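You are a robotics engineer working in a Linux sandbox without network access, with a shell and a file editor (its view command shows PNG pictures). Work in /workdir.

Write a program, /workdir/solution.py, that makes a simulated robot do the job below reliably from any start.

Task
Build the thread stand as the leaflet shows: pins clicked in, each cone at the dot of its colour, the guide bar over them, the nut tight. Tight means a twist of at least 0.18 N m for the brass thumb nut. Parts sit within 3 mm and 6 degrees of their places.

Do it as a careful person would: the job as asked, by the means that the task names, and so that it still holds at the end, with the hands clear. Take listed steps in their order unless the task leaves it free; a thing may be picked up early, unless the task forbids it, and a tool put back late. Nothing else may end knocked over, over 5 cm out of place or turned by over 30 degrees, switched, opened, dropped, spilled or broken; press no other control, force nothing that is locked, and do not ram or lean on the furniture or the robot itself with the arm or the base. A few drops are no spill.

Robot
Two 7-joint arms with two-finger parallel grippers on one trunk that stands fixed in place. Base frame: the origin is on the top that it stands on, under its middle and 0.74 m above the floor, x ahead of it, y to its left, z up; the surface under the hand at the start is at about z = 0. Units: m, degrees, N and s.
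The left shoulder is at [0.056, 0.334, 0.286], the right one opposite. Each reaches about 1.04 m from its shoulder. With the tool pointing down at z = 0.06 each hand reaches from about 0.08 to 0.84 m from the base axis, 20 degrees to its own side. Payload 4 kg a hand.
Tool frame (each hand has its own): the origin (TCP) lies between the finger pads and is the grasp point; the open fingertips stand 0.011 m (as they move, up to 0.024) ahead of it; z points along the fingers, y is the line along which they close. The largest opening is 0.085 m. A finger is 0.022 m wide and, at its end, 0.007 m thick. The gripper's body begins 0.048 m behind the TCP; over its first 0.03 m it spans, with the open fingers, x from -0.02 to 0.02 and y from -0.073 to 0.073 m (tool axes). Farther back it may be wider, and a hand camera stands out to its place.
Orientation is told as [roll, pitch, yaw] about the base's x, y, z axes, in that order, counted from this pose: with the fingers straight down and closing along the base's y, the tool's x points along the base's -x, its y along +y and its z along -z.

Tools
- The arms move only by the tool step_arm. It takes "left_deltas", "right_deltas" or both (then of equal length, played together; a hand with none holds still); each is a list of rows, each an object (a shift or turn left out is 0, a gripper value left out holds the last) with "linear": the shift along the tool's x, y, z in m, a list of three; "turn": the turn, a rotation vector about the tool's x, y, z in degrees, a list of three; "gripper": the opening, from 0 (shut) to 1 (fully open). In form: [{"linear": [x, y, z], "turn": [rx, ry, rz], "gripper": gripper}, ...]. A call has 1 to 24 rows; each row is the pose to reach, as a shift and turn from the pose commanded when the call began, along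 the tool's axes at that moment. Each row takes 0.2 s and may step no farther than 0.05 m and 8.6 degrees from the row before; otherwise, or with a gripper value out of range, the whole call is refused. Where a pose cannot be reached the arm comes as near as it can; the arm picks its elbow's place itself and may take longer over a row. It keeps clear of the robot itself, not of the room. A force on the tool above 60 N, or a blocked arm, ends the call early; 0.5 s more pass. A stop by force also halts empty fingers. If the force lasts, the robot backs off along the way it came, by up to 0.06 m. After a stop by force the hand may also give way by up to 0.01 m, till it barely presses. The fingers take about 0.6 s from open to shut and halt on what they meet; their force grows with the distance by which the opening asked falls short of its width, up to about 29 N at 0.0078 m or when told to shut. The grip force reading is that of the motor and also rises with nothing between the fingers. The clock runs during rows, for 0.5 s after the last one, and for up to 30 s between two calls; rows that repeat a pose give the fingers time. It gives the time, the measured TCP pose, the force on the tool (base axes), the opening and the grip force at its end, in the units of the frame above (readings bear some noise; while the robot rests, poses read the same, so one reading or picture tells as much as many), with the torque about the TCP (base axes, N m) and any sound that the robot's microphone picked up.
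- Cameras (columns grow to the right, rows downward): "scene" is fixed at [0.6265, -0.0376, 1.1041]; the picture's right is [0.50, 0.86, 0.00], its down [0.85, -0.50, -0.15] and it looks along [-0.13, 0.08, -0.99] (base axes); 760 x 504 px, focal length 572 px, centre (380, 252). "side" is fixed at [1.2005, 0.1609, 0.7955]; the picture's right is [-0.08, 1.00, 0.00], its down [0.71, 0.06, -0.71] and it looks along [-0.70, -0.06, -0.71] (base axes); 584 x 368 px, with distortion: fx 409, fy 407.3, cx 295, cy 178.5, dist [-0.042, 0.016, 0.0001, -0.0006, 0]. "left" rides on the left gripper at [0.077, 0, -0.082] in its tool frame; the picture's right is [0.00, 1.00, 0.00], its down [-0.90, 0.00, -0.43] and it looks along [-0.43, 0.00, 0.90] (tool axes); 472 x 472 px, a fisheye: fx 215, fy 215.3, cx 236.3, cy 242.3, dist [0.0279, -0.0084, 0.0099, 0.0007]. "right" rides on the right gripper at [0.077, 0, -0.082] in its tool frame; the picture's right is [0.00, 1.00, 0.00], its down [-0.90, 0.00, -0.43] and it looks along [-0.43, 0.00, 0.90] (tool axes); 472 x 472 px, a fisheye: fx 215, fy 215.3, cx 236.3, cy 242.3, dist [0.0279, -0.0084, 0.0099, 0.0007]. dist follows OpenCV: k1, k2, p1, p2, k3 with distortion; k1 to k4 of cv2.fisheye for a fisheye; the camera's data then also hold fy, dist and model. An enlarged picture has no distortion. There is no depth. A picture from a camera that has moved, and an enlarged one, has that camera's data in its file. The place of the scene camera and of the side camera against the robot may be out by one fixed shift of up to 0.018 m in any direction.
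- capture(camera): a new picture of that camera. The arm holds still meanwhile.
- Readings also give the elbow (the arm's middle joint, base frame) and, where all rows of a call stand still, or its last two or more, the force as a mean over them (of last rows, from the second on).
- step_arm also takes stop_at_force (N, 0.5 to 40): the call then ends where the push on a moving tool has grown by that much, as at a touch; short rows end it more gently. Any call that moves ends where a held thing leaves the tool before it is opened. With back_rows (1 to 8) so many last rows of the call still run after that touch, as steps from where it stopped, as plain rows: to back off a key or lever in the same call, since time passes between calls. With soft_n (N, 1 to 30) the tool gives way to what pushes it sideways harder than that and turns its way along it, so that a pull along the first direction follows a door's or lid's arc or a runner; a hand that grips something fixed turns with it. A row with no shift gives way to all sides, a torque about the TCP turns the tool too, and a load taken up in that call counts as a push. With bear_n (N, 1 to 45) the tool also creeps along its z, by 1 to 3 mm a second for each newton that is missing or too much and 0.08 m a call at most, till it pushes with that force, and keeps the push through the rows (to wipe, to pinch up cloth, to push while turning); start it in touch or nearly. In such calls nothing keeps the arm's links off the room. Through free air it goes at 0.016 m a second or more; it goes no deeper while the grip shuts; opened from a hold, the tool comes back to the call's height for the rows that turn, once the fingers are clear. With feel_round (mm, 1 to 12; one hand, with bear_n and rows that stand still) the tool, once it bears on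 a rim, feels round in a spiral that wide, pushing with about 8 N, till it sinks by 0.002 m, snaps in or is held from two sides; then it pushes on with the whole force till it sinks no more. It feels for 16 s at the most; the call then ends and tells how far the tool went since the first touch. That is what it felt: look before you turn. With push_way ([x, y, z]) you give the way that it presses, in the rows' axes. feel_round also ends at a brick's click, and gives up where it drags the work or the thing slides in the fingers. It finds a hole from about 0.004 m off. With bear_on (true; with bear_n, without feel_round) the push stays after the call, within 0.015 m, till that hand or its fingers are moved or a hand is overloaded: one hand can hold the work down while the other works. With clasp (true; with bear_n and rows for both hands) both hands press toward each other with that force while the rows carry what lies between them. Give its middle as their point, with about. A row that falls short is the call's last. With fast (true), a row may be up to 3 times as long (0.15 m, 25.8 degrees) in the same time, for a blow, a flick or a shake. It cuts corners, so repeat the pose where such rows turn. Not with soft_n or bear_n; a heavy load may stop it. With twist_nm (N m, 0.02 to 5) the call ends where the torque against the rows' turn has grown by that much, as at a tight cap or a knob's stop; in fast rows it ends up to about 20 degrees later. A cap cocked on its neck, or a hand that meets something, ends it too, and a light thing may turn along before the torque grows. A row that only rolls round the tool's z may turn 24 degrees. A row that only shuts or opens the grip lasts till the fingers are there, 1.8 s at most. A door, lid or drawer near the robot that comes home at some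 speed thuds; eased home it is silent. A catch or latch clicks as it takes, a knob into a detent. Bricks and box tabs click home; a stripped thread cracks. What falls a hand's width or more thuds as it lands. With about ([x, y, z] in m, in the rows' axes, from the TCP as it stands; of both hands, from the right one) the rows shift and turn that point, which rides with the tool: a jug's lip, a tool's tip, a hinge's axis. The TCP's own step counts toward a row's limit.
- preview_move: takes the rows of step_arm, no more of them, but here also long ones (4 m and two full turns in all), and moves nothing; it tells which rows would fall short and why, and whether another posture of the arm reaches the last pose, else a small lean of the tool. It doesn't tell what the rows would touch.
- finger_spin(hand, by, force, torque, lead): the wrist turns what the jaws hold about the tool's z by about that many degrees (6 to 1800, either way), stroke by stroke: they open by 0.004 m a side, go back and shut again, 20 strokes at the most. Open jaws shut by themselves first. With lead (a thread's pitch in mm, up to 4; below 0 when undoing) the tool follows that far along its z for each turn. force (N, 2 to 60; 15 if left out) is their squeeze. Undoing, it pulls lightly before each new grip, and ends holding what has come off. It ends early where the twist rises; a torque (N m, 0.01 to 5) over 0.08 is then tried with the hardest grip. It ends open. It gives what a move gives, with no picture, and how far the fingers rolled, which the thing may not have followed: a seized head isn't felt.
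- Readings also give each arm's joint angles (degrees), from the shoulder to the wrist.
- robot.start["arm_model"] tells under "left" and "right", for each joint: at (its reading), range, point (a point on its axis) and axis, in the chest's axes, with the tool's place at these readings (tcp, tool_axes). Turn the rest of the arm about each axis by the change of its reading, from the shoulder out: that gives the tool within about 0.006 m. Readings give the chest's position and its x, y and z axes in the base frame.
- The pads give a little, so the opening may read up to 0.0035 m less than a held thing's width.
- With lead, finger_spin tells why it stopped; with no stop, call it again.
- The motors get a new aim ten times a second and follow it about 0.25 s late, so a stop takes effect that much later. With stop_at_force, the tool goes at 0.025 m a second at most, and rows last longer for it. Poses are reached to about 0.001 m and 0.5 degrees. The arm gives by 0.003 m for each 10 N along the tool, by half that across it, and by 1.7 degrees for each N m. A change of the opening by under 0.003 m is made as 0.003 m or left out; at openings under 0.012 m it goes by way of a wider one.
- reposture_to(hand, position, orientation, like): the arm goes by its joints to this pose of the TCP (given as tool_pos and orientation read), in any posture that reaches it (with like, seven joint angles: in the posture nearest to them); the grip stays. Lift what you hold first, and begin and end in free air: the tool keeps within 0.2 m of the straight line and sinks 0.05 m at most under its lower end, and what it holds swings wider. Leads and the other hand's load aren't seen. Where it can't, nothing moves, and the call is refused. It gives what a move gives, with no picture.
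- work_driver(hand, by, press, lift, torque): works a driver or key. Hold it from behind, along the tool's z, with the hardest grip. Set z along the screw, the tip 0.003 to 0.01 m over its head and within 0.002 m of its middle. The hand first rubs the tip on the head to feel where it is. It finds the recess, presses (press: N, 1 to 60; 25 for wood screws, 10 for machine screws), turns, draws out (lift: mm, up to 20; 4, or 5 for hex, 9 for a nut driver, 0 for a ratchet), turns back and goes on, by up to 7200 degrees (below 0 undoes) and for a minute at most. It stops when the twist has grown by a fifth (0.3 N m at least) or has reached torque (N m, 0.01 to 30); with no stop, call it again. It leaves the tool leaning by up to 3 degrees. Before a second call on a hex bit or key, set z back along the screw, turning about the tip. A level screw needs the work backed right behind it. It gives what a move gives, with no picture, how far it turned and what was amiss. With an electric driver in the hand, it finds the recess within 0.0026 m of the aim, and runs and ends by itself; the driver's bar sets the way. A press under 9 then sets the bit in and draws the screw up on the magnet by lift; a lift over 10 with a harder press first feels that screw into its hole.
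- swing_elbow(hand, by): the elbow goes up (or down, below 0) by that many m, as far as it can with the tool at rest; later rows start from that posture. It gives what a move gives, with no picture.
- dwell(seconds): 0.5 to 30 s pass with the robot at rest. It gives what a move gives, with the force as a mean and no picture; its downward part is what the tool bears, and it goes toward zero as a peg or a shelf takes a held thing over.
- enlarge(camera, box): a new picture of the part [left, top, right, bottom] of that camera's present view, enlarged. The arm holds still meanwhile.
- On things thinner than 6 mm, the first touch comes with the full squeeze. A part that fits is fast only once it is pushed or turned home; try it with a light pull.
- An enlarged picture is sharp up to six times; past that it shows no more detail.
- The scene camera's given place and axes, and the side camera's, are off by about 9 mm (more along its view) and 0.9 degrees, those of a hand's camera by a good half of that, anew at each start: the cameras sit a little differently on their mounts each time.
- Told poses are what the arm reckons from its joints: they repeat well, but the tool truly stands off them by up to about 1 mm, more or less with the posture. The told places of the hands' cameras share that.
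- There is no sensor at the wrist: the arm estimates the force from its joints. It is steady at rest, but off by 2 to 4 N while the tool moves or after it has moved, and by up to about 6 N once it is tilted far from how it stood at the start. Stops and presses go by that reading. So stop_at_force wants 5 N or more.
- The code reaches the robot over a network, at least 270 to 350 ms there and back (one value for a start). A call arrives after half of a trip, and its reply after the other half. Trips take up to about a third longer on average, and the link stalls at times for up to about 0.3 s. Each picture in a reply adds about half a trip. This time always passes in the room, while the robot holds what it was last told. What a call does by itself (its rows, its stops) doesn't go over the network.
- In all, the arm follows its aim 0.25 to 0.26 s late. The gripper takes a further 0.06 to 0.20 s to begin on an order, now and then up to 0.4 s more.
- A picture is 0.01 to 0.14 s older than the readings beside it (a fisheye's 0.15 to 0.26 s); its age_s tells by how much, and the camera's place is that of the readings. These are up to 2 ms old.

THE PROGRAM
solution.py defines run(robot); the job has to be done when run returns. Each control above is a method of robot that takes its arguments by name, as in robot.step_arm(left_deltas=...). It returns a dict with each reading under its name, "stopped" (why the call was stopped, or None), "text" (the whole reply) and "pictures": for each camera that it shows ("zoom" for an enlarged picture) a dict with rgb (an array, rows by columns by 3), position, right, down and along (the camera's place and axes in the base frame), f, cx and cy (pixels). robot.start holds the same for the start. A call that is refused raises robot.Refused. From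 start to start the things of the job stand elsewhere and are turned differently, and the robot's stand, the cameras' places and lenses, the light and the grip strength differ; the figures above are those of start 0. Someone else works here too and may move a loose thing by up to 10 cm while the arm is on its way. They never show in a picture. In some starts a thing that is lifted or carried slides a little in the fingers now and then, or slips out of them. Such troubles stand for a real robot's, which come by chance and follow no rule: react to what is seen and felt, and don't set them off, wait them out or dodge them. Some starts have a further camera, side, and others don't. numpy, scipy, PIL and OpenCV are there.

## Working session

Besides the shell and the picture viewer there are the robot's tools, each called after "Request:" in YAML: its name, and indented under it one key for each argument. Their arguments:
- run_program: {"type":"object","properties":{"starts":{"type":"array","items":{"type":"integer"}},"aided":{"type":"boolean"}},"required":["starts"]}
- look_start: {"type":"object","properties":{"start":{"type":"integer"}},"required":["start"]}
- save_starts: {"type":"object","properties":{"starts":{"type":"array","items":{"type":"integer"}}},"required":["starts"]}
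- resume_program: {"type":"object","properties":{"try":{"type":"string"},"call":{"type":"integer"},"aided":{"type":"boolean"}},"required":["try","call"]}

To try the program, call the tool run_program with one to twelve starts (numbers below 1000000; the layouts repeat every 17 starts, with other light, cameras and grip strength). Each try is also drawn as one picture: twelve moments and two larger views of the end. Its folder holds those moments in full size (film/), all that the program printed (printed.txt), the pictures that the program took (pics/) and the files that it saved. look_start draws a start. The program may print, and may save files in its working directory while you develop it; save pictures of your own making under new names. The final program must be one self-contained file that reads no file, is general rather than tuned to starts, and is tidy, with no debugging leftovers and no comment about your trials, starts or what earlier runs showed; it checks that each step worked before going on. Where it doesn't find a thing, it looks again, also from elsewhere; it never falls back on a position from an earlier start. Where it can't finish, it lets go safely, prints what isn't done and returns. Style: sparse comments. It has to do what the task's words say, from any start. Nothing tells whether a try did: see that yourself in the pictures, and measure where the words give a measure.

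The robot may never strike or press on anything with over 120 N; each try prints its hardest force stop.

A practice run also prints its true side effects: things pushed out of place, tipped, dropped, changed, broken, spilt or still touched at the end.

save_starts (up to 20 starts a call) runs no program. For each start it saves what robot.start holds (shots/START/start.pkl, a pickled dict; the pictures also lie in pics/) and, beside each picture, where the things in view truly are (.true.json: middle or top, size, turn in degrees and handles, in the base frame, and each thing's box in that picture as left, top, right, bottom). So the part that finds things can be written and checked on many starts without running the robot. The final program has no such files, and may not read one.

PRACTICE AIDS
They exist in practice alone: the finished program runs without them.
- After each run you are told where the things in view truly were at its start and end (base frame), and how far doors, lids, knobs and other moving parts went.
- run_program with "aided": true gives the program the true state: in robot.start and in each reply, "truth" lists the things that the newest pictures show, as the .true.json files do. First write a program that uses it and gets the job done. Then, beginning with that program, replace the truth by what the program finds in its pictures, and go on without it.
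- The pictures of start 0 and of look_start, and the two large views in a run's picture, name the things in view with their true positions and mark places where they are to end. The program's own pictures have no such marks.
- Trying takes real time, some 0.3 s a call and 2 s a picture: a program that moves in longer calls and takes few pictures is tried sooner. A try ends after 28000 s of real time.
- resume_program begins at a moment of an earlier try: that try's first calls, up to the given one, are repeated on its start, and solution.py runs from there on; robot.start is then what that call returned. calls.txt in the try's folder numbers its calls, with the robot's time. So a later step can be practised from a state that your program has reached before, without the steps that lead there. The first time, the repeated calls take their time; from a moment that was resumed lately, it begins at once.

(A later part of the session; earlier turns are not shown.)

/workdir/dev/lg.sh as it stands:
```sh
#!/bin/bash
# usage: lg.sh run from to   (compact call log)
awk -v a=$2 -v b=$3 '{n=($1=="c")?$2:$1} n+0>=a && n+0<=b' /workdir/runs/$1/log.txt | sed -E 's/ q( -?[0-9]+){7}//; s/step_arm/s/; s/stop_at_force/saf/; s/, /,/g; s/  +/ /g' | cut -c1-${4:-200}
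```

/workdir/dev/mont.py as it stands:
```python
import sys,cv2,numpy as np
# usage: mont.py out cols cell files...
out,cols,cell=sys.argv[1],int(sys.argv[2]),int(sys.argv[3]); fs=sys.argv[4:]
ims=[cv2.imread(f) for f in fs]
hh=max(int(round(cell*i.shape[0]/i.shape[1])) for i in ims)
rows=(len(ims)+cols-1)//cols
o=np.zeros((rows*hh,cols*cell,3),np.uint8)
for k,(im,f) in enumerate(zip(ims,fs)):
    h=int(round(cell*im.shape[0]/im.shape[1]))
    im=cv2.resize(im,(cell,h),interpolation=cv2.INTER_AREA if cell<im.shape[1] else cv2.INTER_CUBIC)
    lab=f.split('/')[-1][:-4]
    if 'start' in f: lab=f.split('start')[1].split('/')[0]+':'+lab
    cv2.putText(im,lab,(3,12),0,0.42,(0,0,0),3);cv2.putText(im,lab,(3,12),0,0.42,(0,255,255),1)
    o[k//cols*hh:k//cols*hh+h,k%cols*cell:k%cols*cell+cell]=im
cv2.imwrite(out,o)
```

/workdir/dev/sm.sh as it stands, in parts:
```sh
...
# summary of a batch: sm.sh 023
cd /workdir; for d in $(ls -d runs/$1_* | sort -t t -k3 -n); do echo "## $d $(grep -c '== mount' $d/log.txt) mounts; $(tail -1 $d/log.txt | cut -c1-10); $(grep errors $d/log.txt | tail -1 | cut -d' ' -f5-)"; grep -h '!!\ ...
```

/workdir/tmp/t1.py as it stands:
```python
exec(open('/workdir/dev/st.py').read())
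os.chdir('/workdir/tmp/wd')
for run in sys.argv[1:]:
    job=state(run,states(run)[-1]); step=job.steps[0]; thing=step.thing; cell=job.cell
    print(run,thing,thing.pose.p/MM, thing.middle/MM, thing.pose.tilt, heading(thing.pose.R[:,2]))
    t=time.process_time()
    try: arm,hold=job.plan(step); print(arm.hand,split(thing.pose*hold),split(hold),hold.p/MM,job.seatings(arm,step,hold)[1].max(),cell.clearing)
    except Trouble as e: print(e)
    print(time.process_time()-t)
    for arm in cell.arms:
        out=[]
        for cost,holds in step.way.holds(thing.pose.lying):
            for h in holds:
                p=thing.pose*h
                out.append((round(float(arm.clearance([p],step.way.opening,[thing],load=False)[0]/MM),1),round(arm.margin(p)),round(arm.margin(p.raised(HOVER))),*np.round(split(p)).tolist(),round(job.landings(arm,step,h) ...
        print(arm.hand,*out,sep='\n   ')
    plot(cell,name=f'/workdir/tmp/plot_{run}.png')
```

```bash
cd /workdir && dev/lg.sh 029_start27 328 358 200; ls runs/029_start27 | grep -E '^v3(3|4|5)'
```

```text
 c 328 s l 1 [0.444,0.0152,0.0907] [0.0,0.2,0.0] F [-0.5,-1.1,0.8] Tz 0.22 o 0.0499 0 
 c 329 s l 13 {'saf': 10} [0.4438,0.0142,0.0263] [-0.1,0.2,-0.1] F [-0.5,-1.4,1.2] Tz 0.31 o 0.0499 0 
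330 654s fetch fit nut [ 0.04 -0.11 -0.09] [-0.02 0.02 0. ] sup 0.95 seen 0.91
 c 331 s l 2 [0.4439,0.0146,0.0264] [0.0,-0.3,-0.1] F [-0.4,-1.8,0.6] Tz 0.04 o 0.026 32 
 c 332 s l 3 [0.4445,0.0148,0.0567] [0.0,-0.3,0.0] F [-1.0,-0.4,-2.1] Tz -0.22 o 0.026 32 
 c 333 s l 24 [0.3763,0.1041,0.3093] [-0.3,0.0,115.4] F [-1.0,-1.9,-1.9] Tz 0.01 o 0.026 32 
 c 334 s l 12 [0.3348,0.1601,0.3359] [0.0,-0.2,-171.7] F [-1.3,0.0,-1.3] Tz 0.14 o 0.026 31 
335 667s gauge fit nut [ 0.03 -0.05 0.08] [0.01 0.11 0. ] sup 0.92 seen 0.81
335 667s gauge best_of nut [ 0.03 -0.05 0.08] [0.01 0.09 0. ] sup 0.92 seen 0.81
336 667s fit_base fit base [ 0.34 0. -0.19] [ 0. -0. 0.01] sup 0.88 seen 0.52
337 667s survey_host best_of stud [ 0. 0. -0.01] [-0.16 1.28 0. ] sup 0.75 seen 0.95
 c 338 s l 2 [0.3352,0.1928,0.3257] [0.1,-0.2,-171.4] F [-1.0,-2.1,-0.2] Tz 0.09 o 0.026 32 
 c 339 s l 5 {'saf': 10} [0.3359,0.1925,0.303] [0.0,-0.3,-171.5] F [-0.9,-1.6,-1.6] Tz 0.35 o 0.026 32 
 c 340 s l 2 {'saf': 9} [0.3364,0.1921,0.2978] [0.0,-0.2,-172.0] F [-0.5,-0.7,-0.8] Tz 0.26 o 0.026 32 
 c 341 s l 6 {'saf': 9} [0.3358,0.1924,0.2915] [0.0,-0.2,-172.0] F [-0.2,-0.6,0.0] Tz 0.26 o 0.026 31 
341 676s entered [ 0.06 -0.13 6.11] 0.1 F [-0.2 -0.6 0. ]
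342 676s fit_base fit base [-0.11 -0.25 0.02] [ 0. -0. 0.02] sup 1.0 seen 0.46
 c 343 finger_sp l 0 {'by': 900,'lead': 1.0,'torque': 0.25} [0.3361,0.1929,0.289] [0.4,-0.1,178.1] F [0.2,-0.9,-0.2] Tz 0.15 o 0.0 26 ['fingers rolled: 190.0','strokes: 2','stopped: the grip shut on n
 c 344 s l 2 [0.3361,0.1929,0.289] [0.4,-0.1,178.1] F [0.3,-0.8,-0.2] Tz 0.15 o 0.0497 0 
 c 345 s l 5 [0.3353,0.1936,0.3693] [0.5,0.0,178.1] F [-0.7,-2.2,-2.7] Tz -0.07 o 0.0497 0 
346 702s seen_in_seat best_of nut [-3.06 0.98 -2.85] [ 0.02 0.1 -0. ] sup 0.24 seen 0.91
346 702s nut height 3.607
346 702s UNSEEN
 c 347 s l 14 [0.3295,0.2184,0.412] [-0.1,21.9,103.4] F [0.2,-2.1,-0.2] Tz -0.04 o 0.0851 0 
348 706s fit_base fit base [-0.08 0.02 -0.12] [-0. -0. 0.04] sup 0.72 seen 0.16
349 706s seen_in_seat best_of nut [-0.69 -1.34 -1.99] [ 0.15 0.1 -0. ] sup 0.38 seen 0.86
349 706s nut height 3.607
349 706s UNSEEN
 c 350 s l 17 [0.3116,0.1821,0.4123] [0.1,22.2,-156.6] F [-0.7,0.4,0.2] Tz 0.0 o 0.0851 0 
 c 351 swing_elb l 0 {'by': 0.3} [0.3115,0.1821,0.4125] [0.1,22.2,-156.6] F [-0.9,0.5,0.2] Tz 0.0 o 0.0851 0 ['left hand out of reach,approached as far as the arm can: row 1']
 c 352 s l 1 [0.3117,0.1821,0.4123] [-0.1,21.7,-156.2] F [-1.3,0.9,0.1] Tz -0.06 o 0.0851 0 
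353 714s fit_base fit base [-0.07 0.17 -0. ] [ 0. -0. -0.07] sup 1.0 seen 0.03
354 714s seen_in_seat best_of nut [-0.44 1.1 6.05] [-0.02 -0.13 0. ] sup 0.26 seen 0.88
354 714s nut height 3.607
354 714s UNSEEN
354 714s !! TROUBLE in inspect the nut is not in its seat
354 714s -> recover nut
 c 355 s l 2 [0.3116,0.1821,0.4124] [-0.1,21.7,-156.2] F [-1.2,1.0,0.1] Tz -0.06 o 0.0851 0 
355 716s -> seek nut 
 c 356 s l 17 [0.3324,0.2051,0.3856] [0.0,21.9,103.5] F [0.3,-1.2,1.8] Tz 0.21 o 0.0851 0 
357 720s finds best_of nut [-1.49 -1.54 0. ] [-0. 0. 0.] sup 0.2 seen 0.89
357 720s spot nut nothing
357 720s spot nut lying nothing
 c 358 s l 17 [0.3242,0.1866,0.385] [0.1,21.8,-156.7] F [-0.2,-0.4,0.7] Tz 0.18 o 0.0851 0 
v330_fetch_fit_nut.jpg
v335_gauge_bes_nut.jpg
v335_gauge_fit_nut.jpg
v336_fit_base_fit_base.jpg
v337_survey_host_bes_stud.jpg
v342_fit_base_fit_base.jpg
v346_seen_in_seat_bes_nut.jpg
v348_fit_base_fit_base.jpg
v349_seen_in_seat_bes_nut.jpg
v353_fit_base_fit_base.jpg
v354_seen_in_seat_bes_nut.jpg
v357_finds_bes_nut.jpg
```

```bash
cd /workdir && python3 tmp/t1.py 029_start32 | head -16
```

```text
029_start32 cone holder [645.19 400.94  26.14] [668.31 407.66  19.42] 105.6 16.18599512276161
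the cone holder is out of reach
0.07223822600000007
left
   (-88.7, -99, -99, -164.0, -61.0, 0.0, 179)
   (-88.7, -99, -99, 16.0, 61.0, 0.0, 179)
   (-36.3, -99, -99, -164.0, -51.0, 0.0, 174)
   (-36.3, -99, -99, 16.0, 51.0, 0.0, 164)
   (-31.6, -99, -99, -164.0, -41.0, 0.0, 162)
   (-31.6, -99, -99, 16.0, 41.0, 0.0, -975)
   (-24.1, -99, -99, -164.0, -31.0, 0.0, 146)
   (-24.1, -99, -99, 16.0, 31.0, 0.0, -975)
   (-9.8, 2, -99, -164.0, -21.0, 0.0, -975)
   (-9.8, 2, -99, 16.0, 21.0, 0.0, -975)
right
   (-88.7, -99, -99, -164.0, -61.0, 0.0, 178)
```

```bash
cd /workdir && grep -n 'c 343' runs/029_start27/log.txt | cut -c1-500; R=runs/029_start27; python3 dev/mont.py tmp/m.png 4 400 $R/v330_fetch_fit_nut.jpg $R/v335_gauge_bes_nut.jpg $R/v337_survey_host_bes_stud.jpg $R/v342_fit_base_fit_base.jpg $R/v346_seen_in_seat_bes_nut.jpg $R/v349_seen_in_seat_bes_nut.jpg $R/v354_seen_in_seat_bes_nut.jpg tmp/plot_029_start32.png; grep -h "entered" runs/02[59]_*/log.txt | awk '$0 ~ /entered/ {print}' | tail -0; for d in runs/02[359]_*; do grep -B3 -A4 'entered' $d/log.txt | grep -B6 finger_sp | grep 'entered\|finger_sp' | sed -E 's/ q( -?[0-9]+){7}//; s/  +/ /g; s/\{.*\}//' | cut -c1-220; done | head -50
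```

```text
450:  c 343 finger_sp l 0 {'by': 900, 'lead': 1.0, 'torque': 0.25} [0.3361, 0.1929, 0.289] [0.4, -0.1, 178.1] F [0.2, -0.9, -0.2] Tz 0.15 o 0.0 26 q 26 2 0 108 0 70 -24 ['fingers rolled: 190.0', 'strokes: 2', 'stopped: the grip shut on nothing']
289 575s entered [0.18 0.02 5.73] 0.1 F [0.5 0.4 0.5]
 c 290 finger_sp l 0  [0.3316, 0.1901, 0.2844] [0.2, 0.0, 27.8] F [-0.6, 1.4, 0.3] Tz -0.23 o 0.0392 0 ['fingers rolled: 900.0', 'strokes: 6']
 c 292 finger_sp l 0  [0.3313, 0.1917, 0.2831] [0.2, -0.2, -2.0] F [1.2, 0.6, 0.0] Tz -0.07 o 0.0392 0 ['fingers rolled: 750.0', 'strokes: 5']
341 644s entered [-0.03 0.37 5.18] 0.1 F [-2.5 -0.1 -2. ]
 c 342 finger_sp l 0  [0.3633, 0.1929, 0.2834] [-0.2, 0.7, 1.8] F [0.3, 1.5, 0.4] Tz 0.02 o 0.0416 0 ['fingers rolled: 850.0', 'strokes: 6']
 c 344 finger_sp l 0  [0.3633, 0.1927, 0.2805] [-0.2, 0.2, 1.4] F [-0.5, 1.4, -0.6] Tz 0.07 o 0.0416 0 ['fingers rolled: 900.0', 'strokes: 6']
318 616s entered [-0.31 -0.21 5.86] 0.2 F [-0.3 -0.8 -0.8]
 c 319 finger_sp l 0  [0.3574, 0.1504, 0.283] [-0.7, -0.2, 80.3] F [-1.0, 0.0, -0.7] Tz -0.07 o 0.042 0 ['fingers rolled: 900.0', 'strokes: 6']
 c 321 finger_sp l 0  [0.3573, 0.1481, 0.2803] [0.0, -0.1, -9.9] F [-2.5, -0.1, -1.8] Tz -0.12 o 0.0388 0 ['fingers rolled: 810.0', 'strokes: 6']
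324 626s entered [-0.08 -0.05 5.57] 0.3 F [-0.9 0.2 4.5]
 c 325 finger_sp l 0  [0.3407, 0.1409, 0.285] [-0.6, -0.4, -6.5] F [-0.6, 0.2, 2.7] Tz 0.2 o 0.0392 0 ['fingers rolled: 890.0', 'strokes: 6']
 c 327 finger_sp l 0  [0.3433, 0.1391, 0.2817] [-0.3, -0.3, -6.4] F [-0.8, 0.0, 1.7] Tz 0.18 o 0.0392 0 ['fingers rolled: 900.0', 'strokes: 6']
333 625s entered [-0.33 0.24 4.67] 0.1 F [-0.6 0. -1.7]
 c 334 finger_sp l 0  [0.2892, 0.132, 0.2849] [-0.8, 0.2, -16.0] F [-0.6, 0.8, -0.4] Tz 0.08 o 0.0416 0 ['fingers rolled: 890.0', 'strokes: 6']
 c 336 finger_sp l 0  [0.2897, 0.1325, 0.2826] [-0.7, -0.3, -15.9] F [-0.5, -0.7, -1.1] Tz 0.04 o 0.0412 0 ['fingers rolled: 900.0', 'strokes: 6']
360 725s entered [ 0.44 -0.2 6.59] 0.2 F [ 2.8 -0.6 2.3]
 c 361 finger_sp l 0  [0.3302, 0.1128, 0.285] [-0.6, 0.1, 84.0] F [1.2, 0.0, -0.5] Tz 0.11 o 0.0392 0 ['fingers rolled: 900.0', 'strokes: 6']
 c 363 finger_sp l 0  [0.3302, 0.1118, 0.2841] [-0.1, 0.2, -15.4] F [1.4, 1.4, 0.4] Tz 0.06 o 0.0392 0 ['fingers rolled: 820.0', 'strokes: 6']
337 661s entered [-0.25 0.08 5.57] 0.0 F [-0.6 -1.2 2.7]
 c 339 finger_sp l 0  [0.3328, 0.1759, 0.2831] [-0.4, -0.3, 1.2] F [-0.7, -0.3, 0.9] Tz -0.14 o 0.042 0 ['fingers rolled: 840.0', 'strokes: 6']
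362 740s entered [ 0.13 -0.2 6.4 ] 0.2 F [0.8 0.1 3.1]
 c 364 finger_sp l 0  [0.3798, 0.1803, 0.2829] [-0.1, 0.1, 5.6] F [0.0, 0.1, -1.0] Tz -0.06 o 0.0422 0 ['fingers rolled: 860.0', 'strokes: 6']
323 612s entered [ 0.16 -0.06 5.46] 0.1 F [ 0.3 -0.5 1.7]
 c 325 finger_sp l 0  [0.425, 0.2149, 0.2848] [0.7, -0.1, 27.8] F [-1.2, -0.5, 0.3] Tz -0.2 o 0.0412 0 ['fingers rolled: 900.0', 'strokes: 6']
378 720s entered [-0.1 0.25 5.48] 0.1 F [ 0.4 -0.4 -1. ]
 c 380 finger_sp l 0  [0.2867, 0.1324, 0.2848] [0.1, -0.6, -16.0] F [-0.3, -0.6, -0.6] Tz 0.06 o 0.0416 0 ['fingers rolled: 870.0', 'strokes: 6']
299 585s entered [ 0.29 -0.06 4.92] 0.2 F [ 1.4 -0.9 -0.6]
 c 301 finger_sp l 0  [0.4442, 0.1199, 0.2845] [0.3, 0.0, -57.3] F [1.5, 0.5, 0.8] Tz -0.07 o 0.0391 0 ['fingers rolled: 790.0', 'strokes: 5']
297 632s entered [-0.32 0.16 6.2 ] 0.1 F [-1. -0.5 3.5]
 c 299 finger_sp l 0  [0.3515, 0.08, 0.2826] [0.0, -0.3, 79.7] F [-0.5, 0.4, -0.5] Tz 0.18 o 0.0409 0 ['fingers rolled: 900.0', 'strokes: 6']
295 613s entered [-0.02 -0.3 5.06] 0.3 F [ 0.7 -0.3 -2.5]
 c 297 finger_sp l 0  [0.3136, 0.0937, 0.285] [-0.3, -0.1, 41.2] F [-0.4, -1.0, -3.2] Tz -0.14 o 0.0392 0 ['fingers rolled: 900.0', 'strokes: 6']
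295 590s entered [-0.13 0.04 5.84] 0.2 F [0.2 0.5 2.3]
 c 297 finger_sp l 0  [0.3943, 0.1324, 0.2847] [0.5, -0.1, -15.8] F [-0.9, 0.8, -1.6] Tz 0.04 o 0.042 0 ['fingers rolled: 770.0', 'strokes: 5']
307 637s entered [-0.05 -0.03 6.02] 0.3 F [0.4 0.7 2.8]
 c 309 finger_sp l 0  [0.4366, 0.2429, 0.2829] [-0.2, 0.3, 36.7] F [0.4, 1.8, 1.7] Tz -0.14 o 0.0422 0 ['fingers rolled: 900.0', 'strokes: 6']
341 676s entered [ 0.06 -0.13 6.11] 0.1 F [-0.2 -0.6 0. ]
 c 343 finger_sp l 0  [0.3361, 0.1929, 0.289] [0.4, -0.1, 178.1] F [0.2, -0.9, -0.2] Tz 0.15 o 0.0 26 ['fingers rolled: 190.0', 'strokes: 2', 'stopped: the grip shut on nothing']
334 674s entered [-0. 0.08 7.18] 0.1 F [0.3 1.4 2. ]
 c 336 finger_sp l 0  [0.3302, 0.1743, 0.2849] [-0.5, -0.4, 1.4] F [-1.4, 0.9, 0.0] Tz -0.08 o 0.0413 0 ['fingers rolled: 840.0', 'strokes: 6']
404 811s entered [-0.41 -0.05 5.25] 0.2 F [-1.6 1. -0.4]
 c 406 finger_sp l 0  [0.3649, 0.1948, 0.2849] [-1.4, -0.4, 1.3] F [-0.1, 0.0, 1.8] Tz -0.14 o 0.0418 0 ['fingers rolled: 870.0', 'strokes: 6']
424 944s entered [ 0.1 -0.28 6.76] 0.1 F [-2.1 1.2 3.2]
 c 426 finger_sp l 0  [0.3786, 0.1804, 0.2843] [-0.1, 0.3, -4.9] F [-1.1, 0.3, 0.1] Tz 0.02 o 0.042 0 ['fingers rolled: 870.0', 'strokes: 6']
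291 583s entered [ 0.51 -0.44 6.54] 0.3 F [-0.4 0.1 2.9]
 c 293 finger_sp l 0  [0.362, 0.1611, 0.2849] [-0.1, -0.3, -6.8] F [-0.4, -0.5, -0.3] Tz -0.08 o 0.0421 0 ['fingers rolled: 770.0', 'strokes: 5']
```

View /workdir/tmp/m.png

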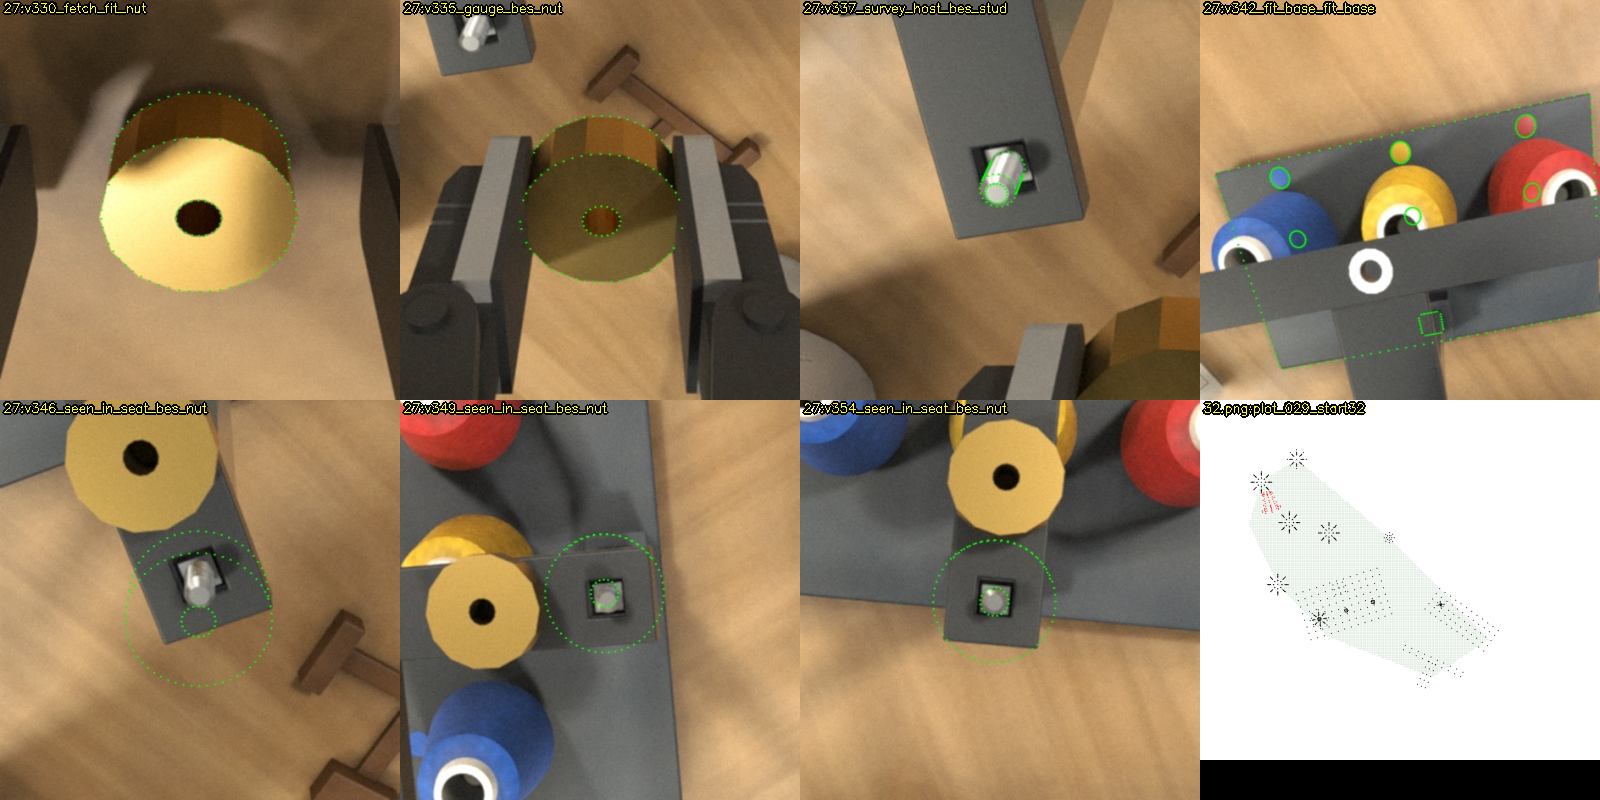

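```bash
cd /workdir && grep -h 'seen_in_seat best_of mast\|seen_in_seat best_of guide' runs/02[59]_*/log.txt | cut -c1-130; echo; dev/lg.sh 029_start27 290 326 150 | grep -v '^ c'
```

```text
297 590s     seen_in_seat best_of mast [-0.01  0.04  0.36] [-0.14  0.08 -0.04] sup 0.78 seen 0.54
317 623s     seen_in_seat best_of guide bar [ 1.48 -1.8  -0.08] [ 2.92  2.69 -0.02] sup 0.95 seen 0.99
361 874s     seen_in_seat best_of guide bar [-0.03  0.61 -0.23] [-2.39 -2.04 -1.13] sup 0.98 seen 0.93
369 892s     seen_in_seat best_of guide bar [-1.95 -0.2   0.  ] [-0.36 -0.51  0.93] sup 0.99 seen 0.64
305 631s     seen_in_seat best_of mast [-0.19 -0.18 -0.17] [ 0.09  0.08 -0.16] sup 0.77 seen 0.54
325 667s     seen_in_seat best_of guide bar [ 1.87 -1.79 -0.16] [ 2.69  2.17 -0.01] sup 0.92 seen 0.99
381 946s     seen_in_seat best_of guide bar [-2.16  2.08  0.49] [-2.37 -1.83 -0.78] sup 0.99 seen 0.93
275 527s     seen_in_seat best_of mast [ 0.08 -0.12 -0.02] [0.02 0.34 0.33] sup 0.92 seen 0.67
297 565s     seen_in_seat best_of guide bar [-2.3  -0.71 -0.36] [ 1.29 -3.17 -0.04] sup 0.97 seen 0.99
342 820s     seen_in_seat best_of guide bar [1.86 0.71 0.07] [-1.12  2.92 -2.35] sup 0.98 seen 0.93
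339 652s     seen_in_seat best_of mast [ 0.13  0.26 -0.15] [0.05 0.05 0.14] sup 0.89 seen 0.54
359 684s     seen_in_seat best_of guide bar [ 2.3  -1.49 -0.39] [2.09 2.82 0.02] sup 0.93 seen 0.99
397 925s     seen_in_seat best_of guide bar [-2.29  1.74  0.31] [-2.06 -2.67 -2.48] sup 0.93 seen 0.93
261 519s     seen_in_seat best_of mast [-0.03 -0.01  0.58] [ 0.02 -0.15  0.1 ] sup 0.89 seen 0.54
282 555s     seen_in_seat best_of guide bar [-1.92  1.64 -0.48] [-1.08 -3.57  0.01] sup 0.93 seen 0.99
322 796s     seen_in_seat best_of guide bar [-0.12 -0.66 -0.22] [ 0.81  2.81 -0.59] sup 0.96 seen 0.93
332 816s     seen_in_seat best_of guide bar [ 2.88  0.28 -0.29] [0.17 0.79 0.69] sup 0.98 seen 0.65
257 547s     seen_in_seat best_of mast [-0.03 -0.03 -0.6 ] [ 0.2  -0.19  0.21] sup 0.79 seen 0.55
279 588s     seen_in_seat best_of guide bar [ 0.35  3.2  -0.2 ] [-2.97 -0.15 -0.03] sup 0.96 seen 0.99
317 830s     seen_in_seat best_of guide bar [-0.09 -2.53  0.21] [ 3.39  0.2  -2.72] sup 1.0 seen 0.64
256 532s     seen_in_seat best_of mast [-0.18  0.13  0.77] [0.01 0.05 0.12] sup 0.9 seen 0.67
277 570s     seen_in_seat best_of guide bar [ 1.8   2.28 -0.33] [-3.21  2.45  0.06] sup 0.91 seen 0.99
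314 812s     seen_in_seat best_of guide bar [-2.02 -2.36 -0.03] [ 2.59 -1.99 -2.45] sup 1.0 seen 0.64
256 520s     seen_in_seat best_of mast [-0.07  0.08 -0.04] [ 0.15  0.12 -0.01] sup 0.82 seen 0.66
278 558s     seen_in_seat best_of guide bar [-2.47 -2.18 -0.29] [ 2.63 -2.6   0.  ] sup 0.94 seen 0.99
314 799s     seen_in_seat best_of guide bar [1.32 1.72 0.06] [-2.5   2.58 -1.74] sup 0.99 seen 0.93
268 564s     seen_in_seat best_of mast [ 0.06 -0.   -0.8 ] [ 0.04  0.15 -0.  ] sup 0.94 seen 0.54
290 605s     seen_in_seat best_of guide bar [-2.5  -1.34 -0.5 ] [ 1.32 -2.19  0.01] sup 0.91 seen 0.99
326 848s     seen_in_seat best_of guide bar [0.46 0.81 0.06] [-1.51  2.55 -1.73] sup 0.95 seen 0.93
301 602s     seen_in_seat best_of mast [-0.05  0.05  3.95] [ 0.07 -0.03  0.02] sup 0.76 seen 0.55
322 636s     seen_in_seat best_of guide bar [ 3.16  0.87 -0.65] [-1.73  5.79 -0.08] sup 0.91 seen 0.99
294 600s     seen_in_seat best_of mast [ 0.15  0.14 -0.05] [-0.13  0.16  0.05] sup 0.86 seen 0.54
315 634s     seen_in_seat best_of guide bar [ 2.09 -2.01 -0.12] [2.41 2.25 0.05] sup 0.94 seen 0.99
353 878s     seen_in_seat best_of guide bar [-0.66  0.45 -0.01] [-2.01 -1.85 -1.15] sup 0.98 seen 0.93
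361 896s     seen_in_seat best_of guide bar [-2.12  0.83 -0.01] [-0.39 -0.32  0.95] sup 0.99 seen 0.64
295 585s     seen_in_seat best_of mast [ 0.2  -0.15 -0.43] [ 0.1  -0.08  0.02] sup 0.76 seen 0.67
374 751s     seen_in_seat best_of guide bar [ 2.48 -1.93 -0.26] [1.92 2.13 0.03] sup 0.89 seen 0.99
423 1016s     seen_in_seat best_of guide bar [-0.64  0.23  0.31] [-1.62 -2.06 -1.75] sup 0.97 seen 0.93
317 666s     seen_in_seat best_of mast [-0.15 -0.1  -0.96] [-0.07  0.06 -0.06] sup 0.82 seen 0.55
401 889s     seen_in_seat best_of guide bar [ 0.83 -1.12  0.85] [ 1.68  1.76 -0.9 ] sup 0.96 seen 0.98
443 1147s     seen_in_seat best_of guide bar [ 0.96 -0.1  -0.12] [-0.88 -1.17  1.45] sup 0.9 seen 0.93
451 1166s     seen_in_seat best_of guide bar [-3.15  1.23 -0.09] [-0.6  -1.15  0.73] sup 0.98 seen 0.65
254 516s     seen_in_seat best_of mast [ 0.19 -0.06 -0.15] [ 0.04 -0.05  0.04] sup 0.91 seen 0.55
275 552s     seen_in_seat best_of guide bar [-1.87 -2.14 -0.23] [ 2.74 -2.05  0.01] sup 0.94 seen 0.99
310 788s     seen_in_seat best_of guide bar [1.25 1.39 0.08] [-2.59  2.03 -2.04] sup 0.99 seen 0.93

291 587s gauge fit mast [-0.14 -0.32 0.01] [-0.08 0.17 -0.1 ] sup 0.78 seen 0.58
291 587s gauge best_of mast [-2.38 -1.07 -3.21] [-0.08 -0.09 -0.14] sup 0.78 seen 0.57
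292 587s fit_base fit base [0.03 0.3 0.03] [ 0. -0. -0.] sup 0.94 seen 0.61
297 598s entered [ 0.82 0.23 -0.07] 0.2 F [-0.1 -2.7 0.5]
298 598s fit_base fit base [ 0.05 -0.5 0.01] [ 0. -0. 0.02] sup 0.99 seen 0.47
301 602s seen_in_seat best_of mast [-0.05 0.05 3.95] [ 0.07 -0.03 0.02] sup 0.76 seen 0.55
301 602s == mount guide bar
301 602s plan left [-212. -12. 0.] hold [ 90. -12. 0.] [-0. -9.18 27.56] [ 97.29 125.66 14. ]
304 608s refind guide bar [6.19 0.63 0. ] tilt 0 dz -0.3 sup 0.97 seen 1.0 
307 613s fetch fit guide bar [ 0.09 -0.09 -0.03] [0.04 0.04 0. ] sup 0.92 seen 1.0
311 622s gauge fit guide bar [0.61 0.3 0.07] [ 0.47 -0.56 -0.26] sup 0.94 seen 0.41
311 622s gauge best_of guide bar [0.58 0.36 0.06] [ 0.54 -0.53 -0.31] sup 0.94 seen 0.41
312 622s fit_base fit base [-0.16 -0.13 0.08] [ 0. -0. -0.01] sup 0.89 seen 0.55
313 622s survey_host best_of mast [-0. 0. -0.01] [0.08 0.79 0. ] sup 0.54 seen 0.29
318 633s entered [ 0.2 0.34 -2.12] 0.1 F [-0.7 0.2 0.2]
319 633s fit_base fit base [ 0.11 -0. 0.07] [ 0. -0. -0.] sup 0.92 seen 0.49
322 636s seen_in_seat best_of guide bar [ 3.16 0.87 -0.65] [-1.73 5.79 -0.08] sup 0.91 seen 0.99
322 636s errors [-0.38 -3.21 1.71] -0.092
322 636s == mount nut
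322 636s plan left [0. 0. 0.] hold [0. 0. 0.] [ 0. 0. 26.] [445.42 11.05 0. ]
```

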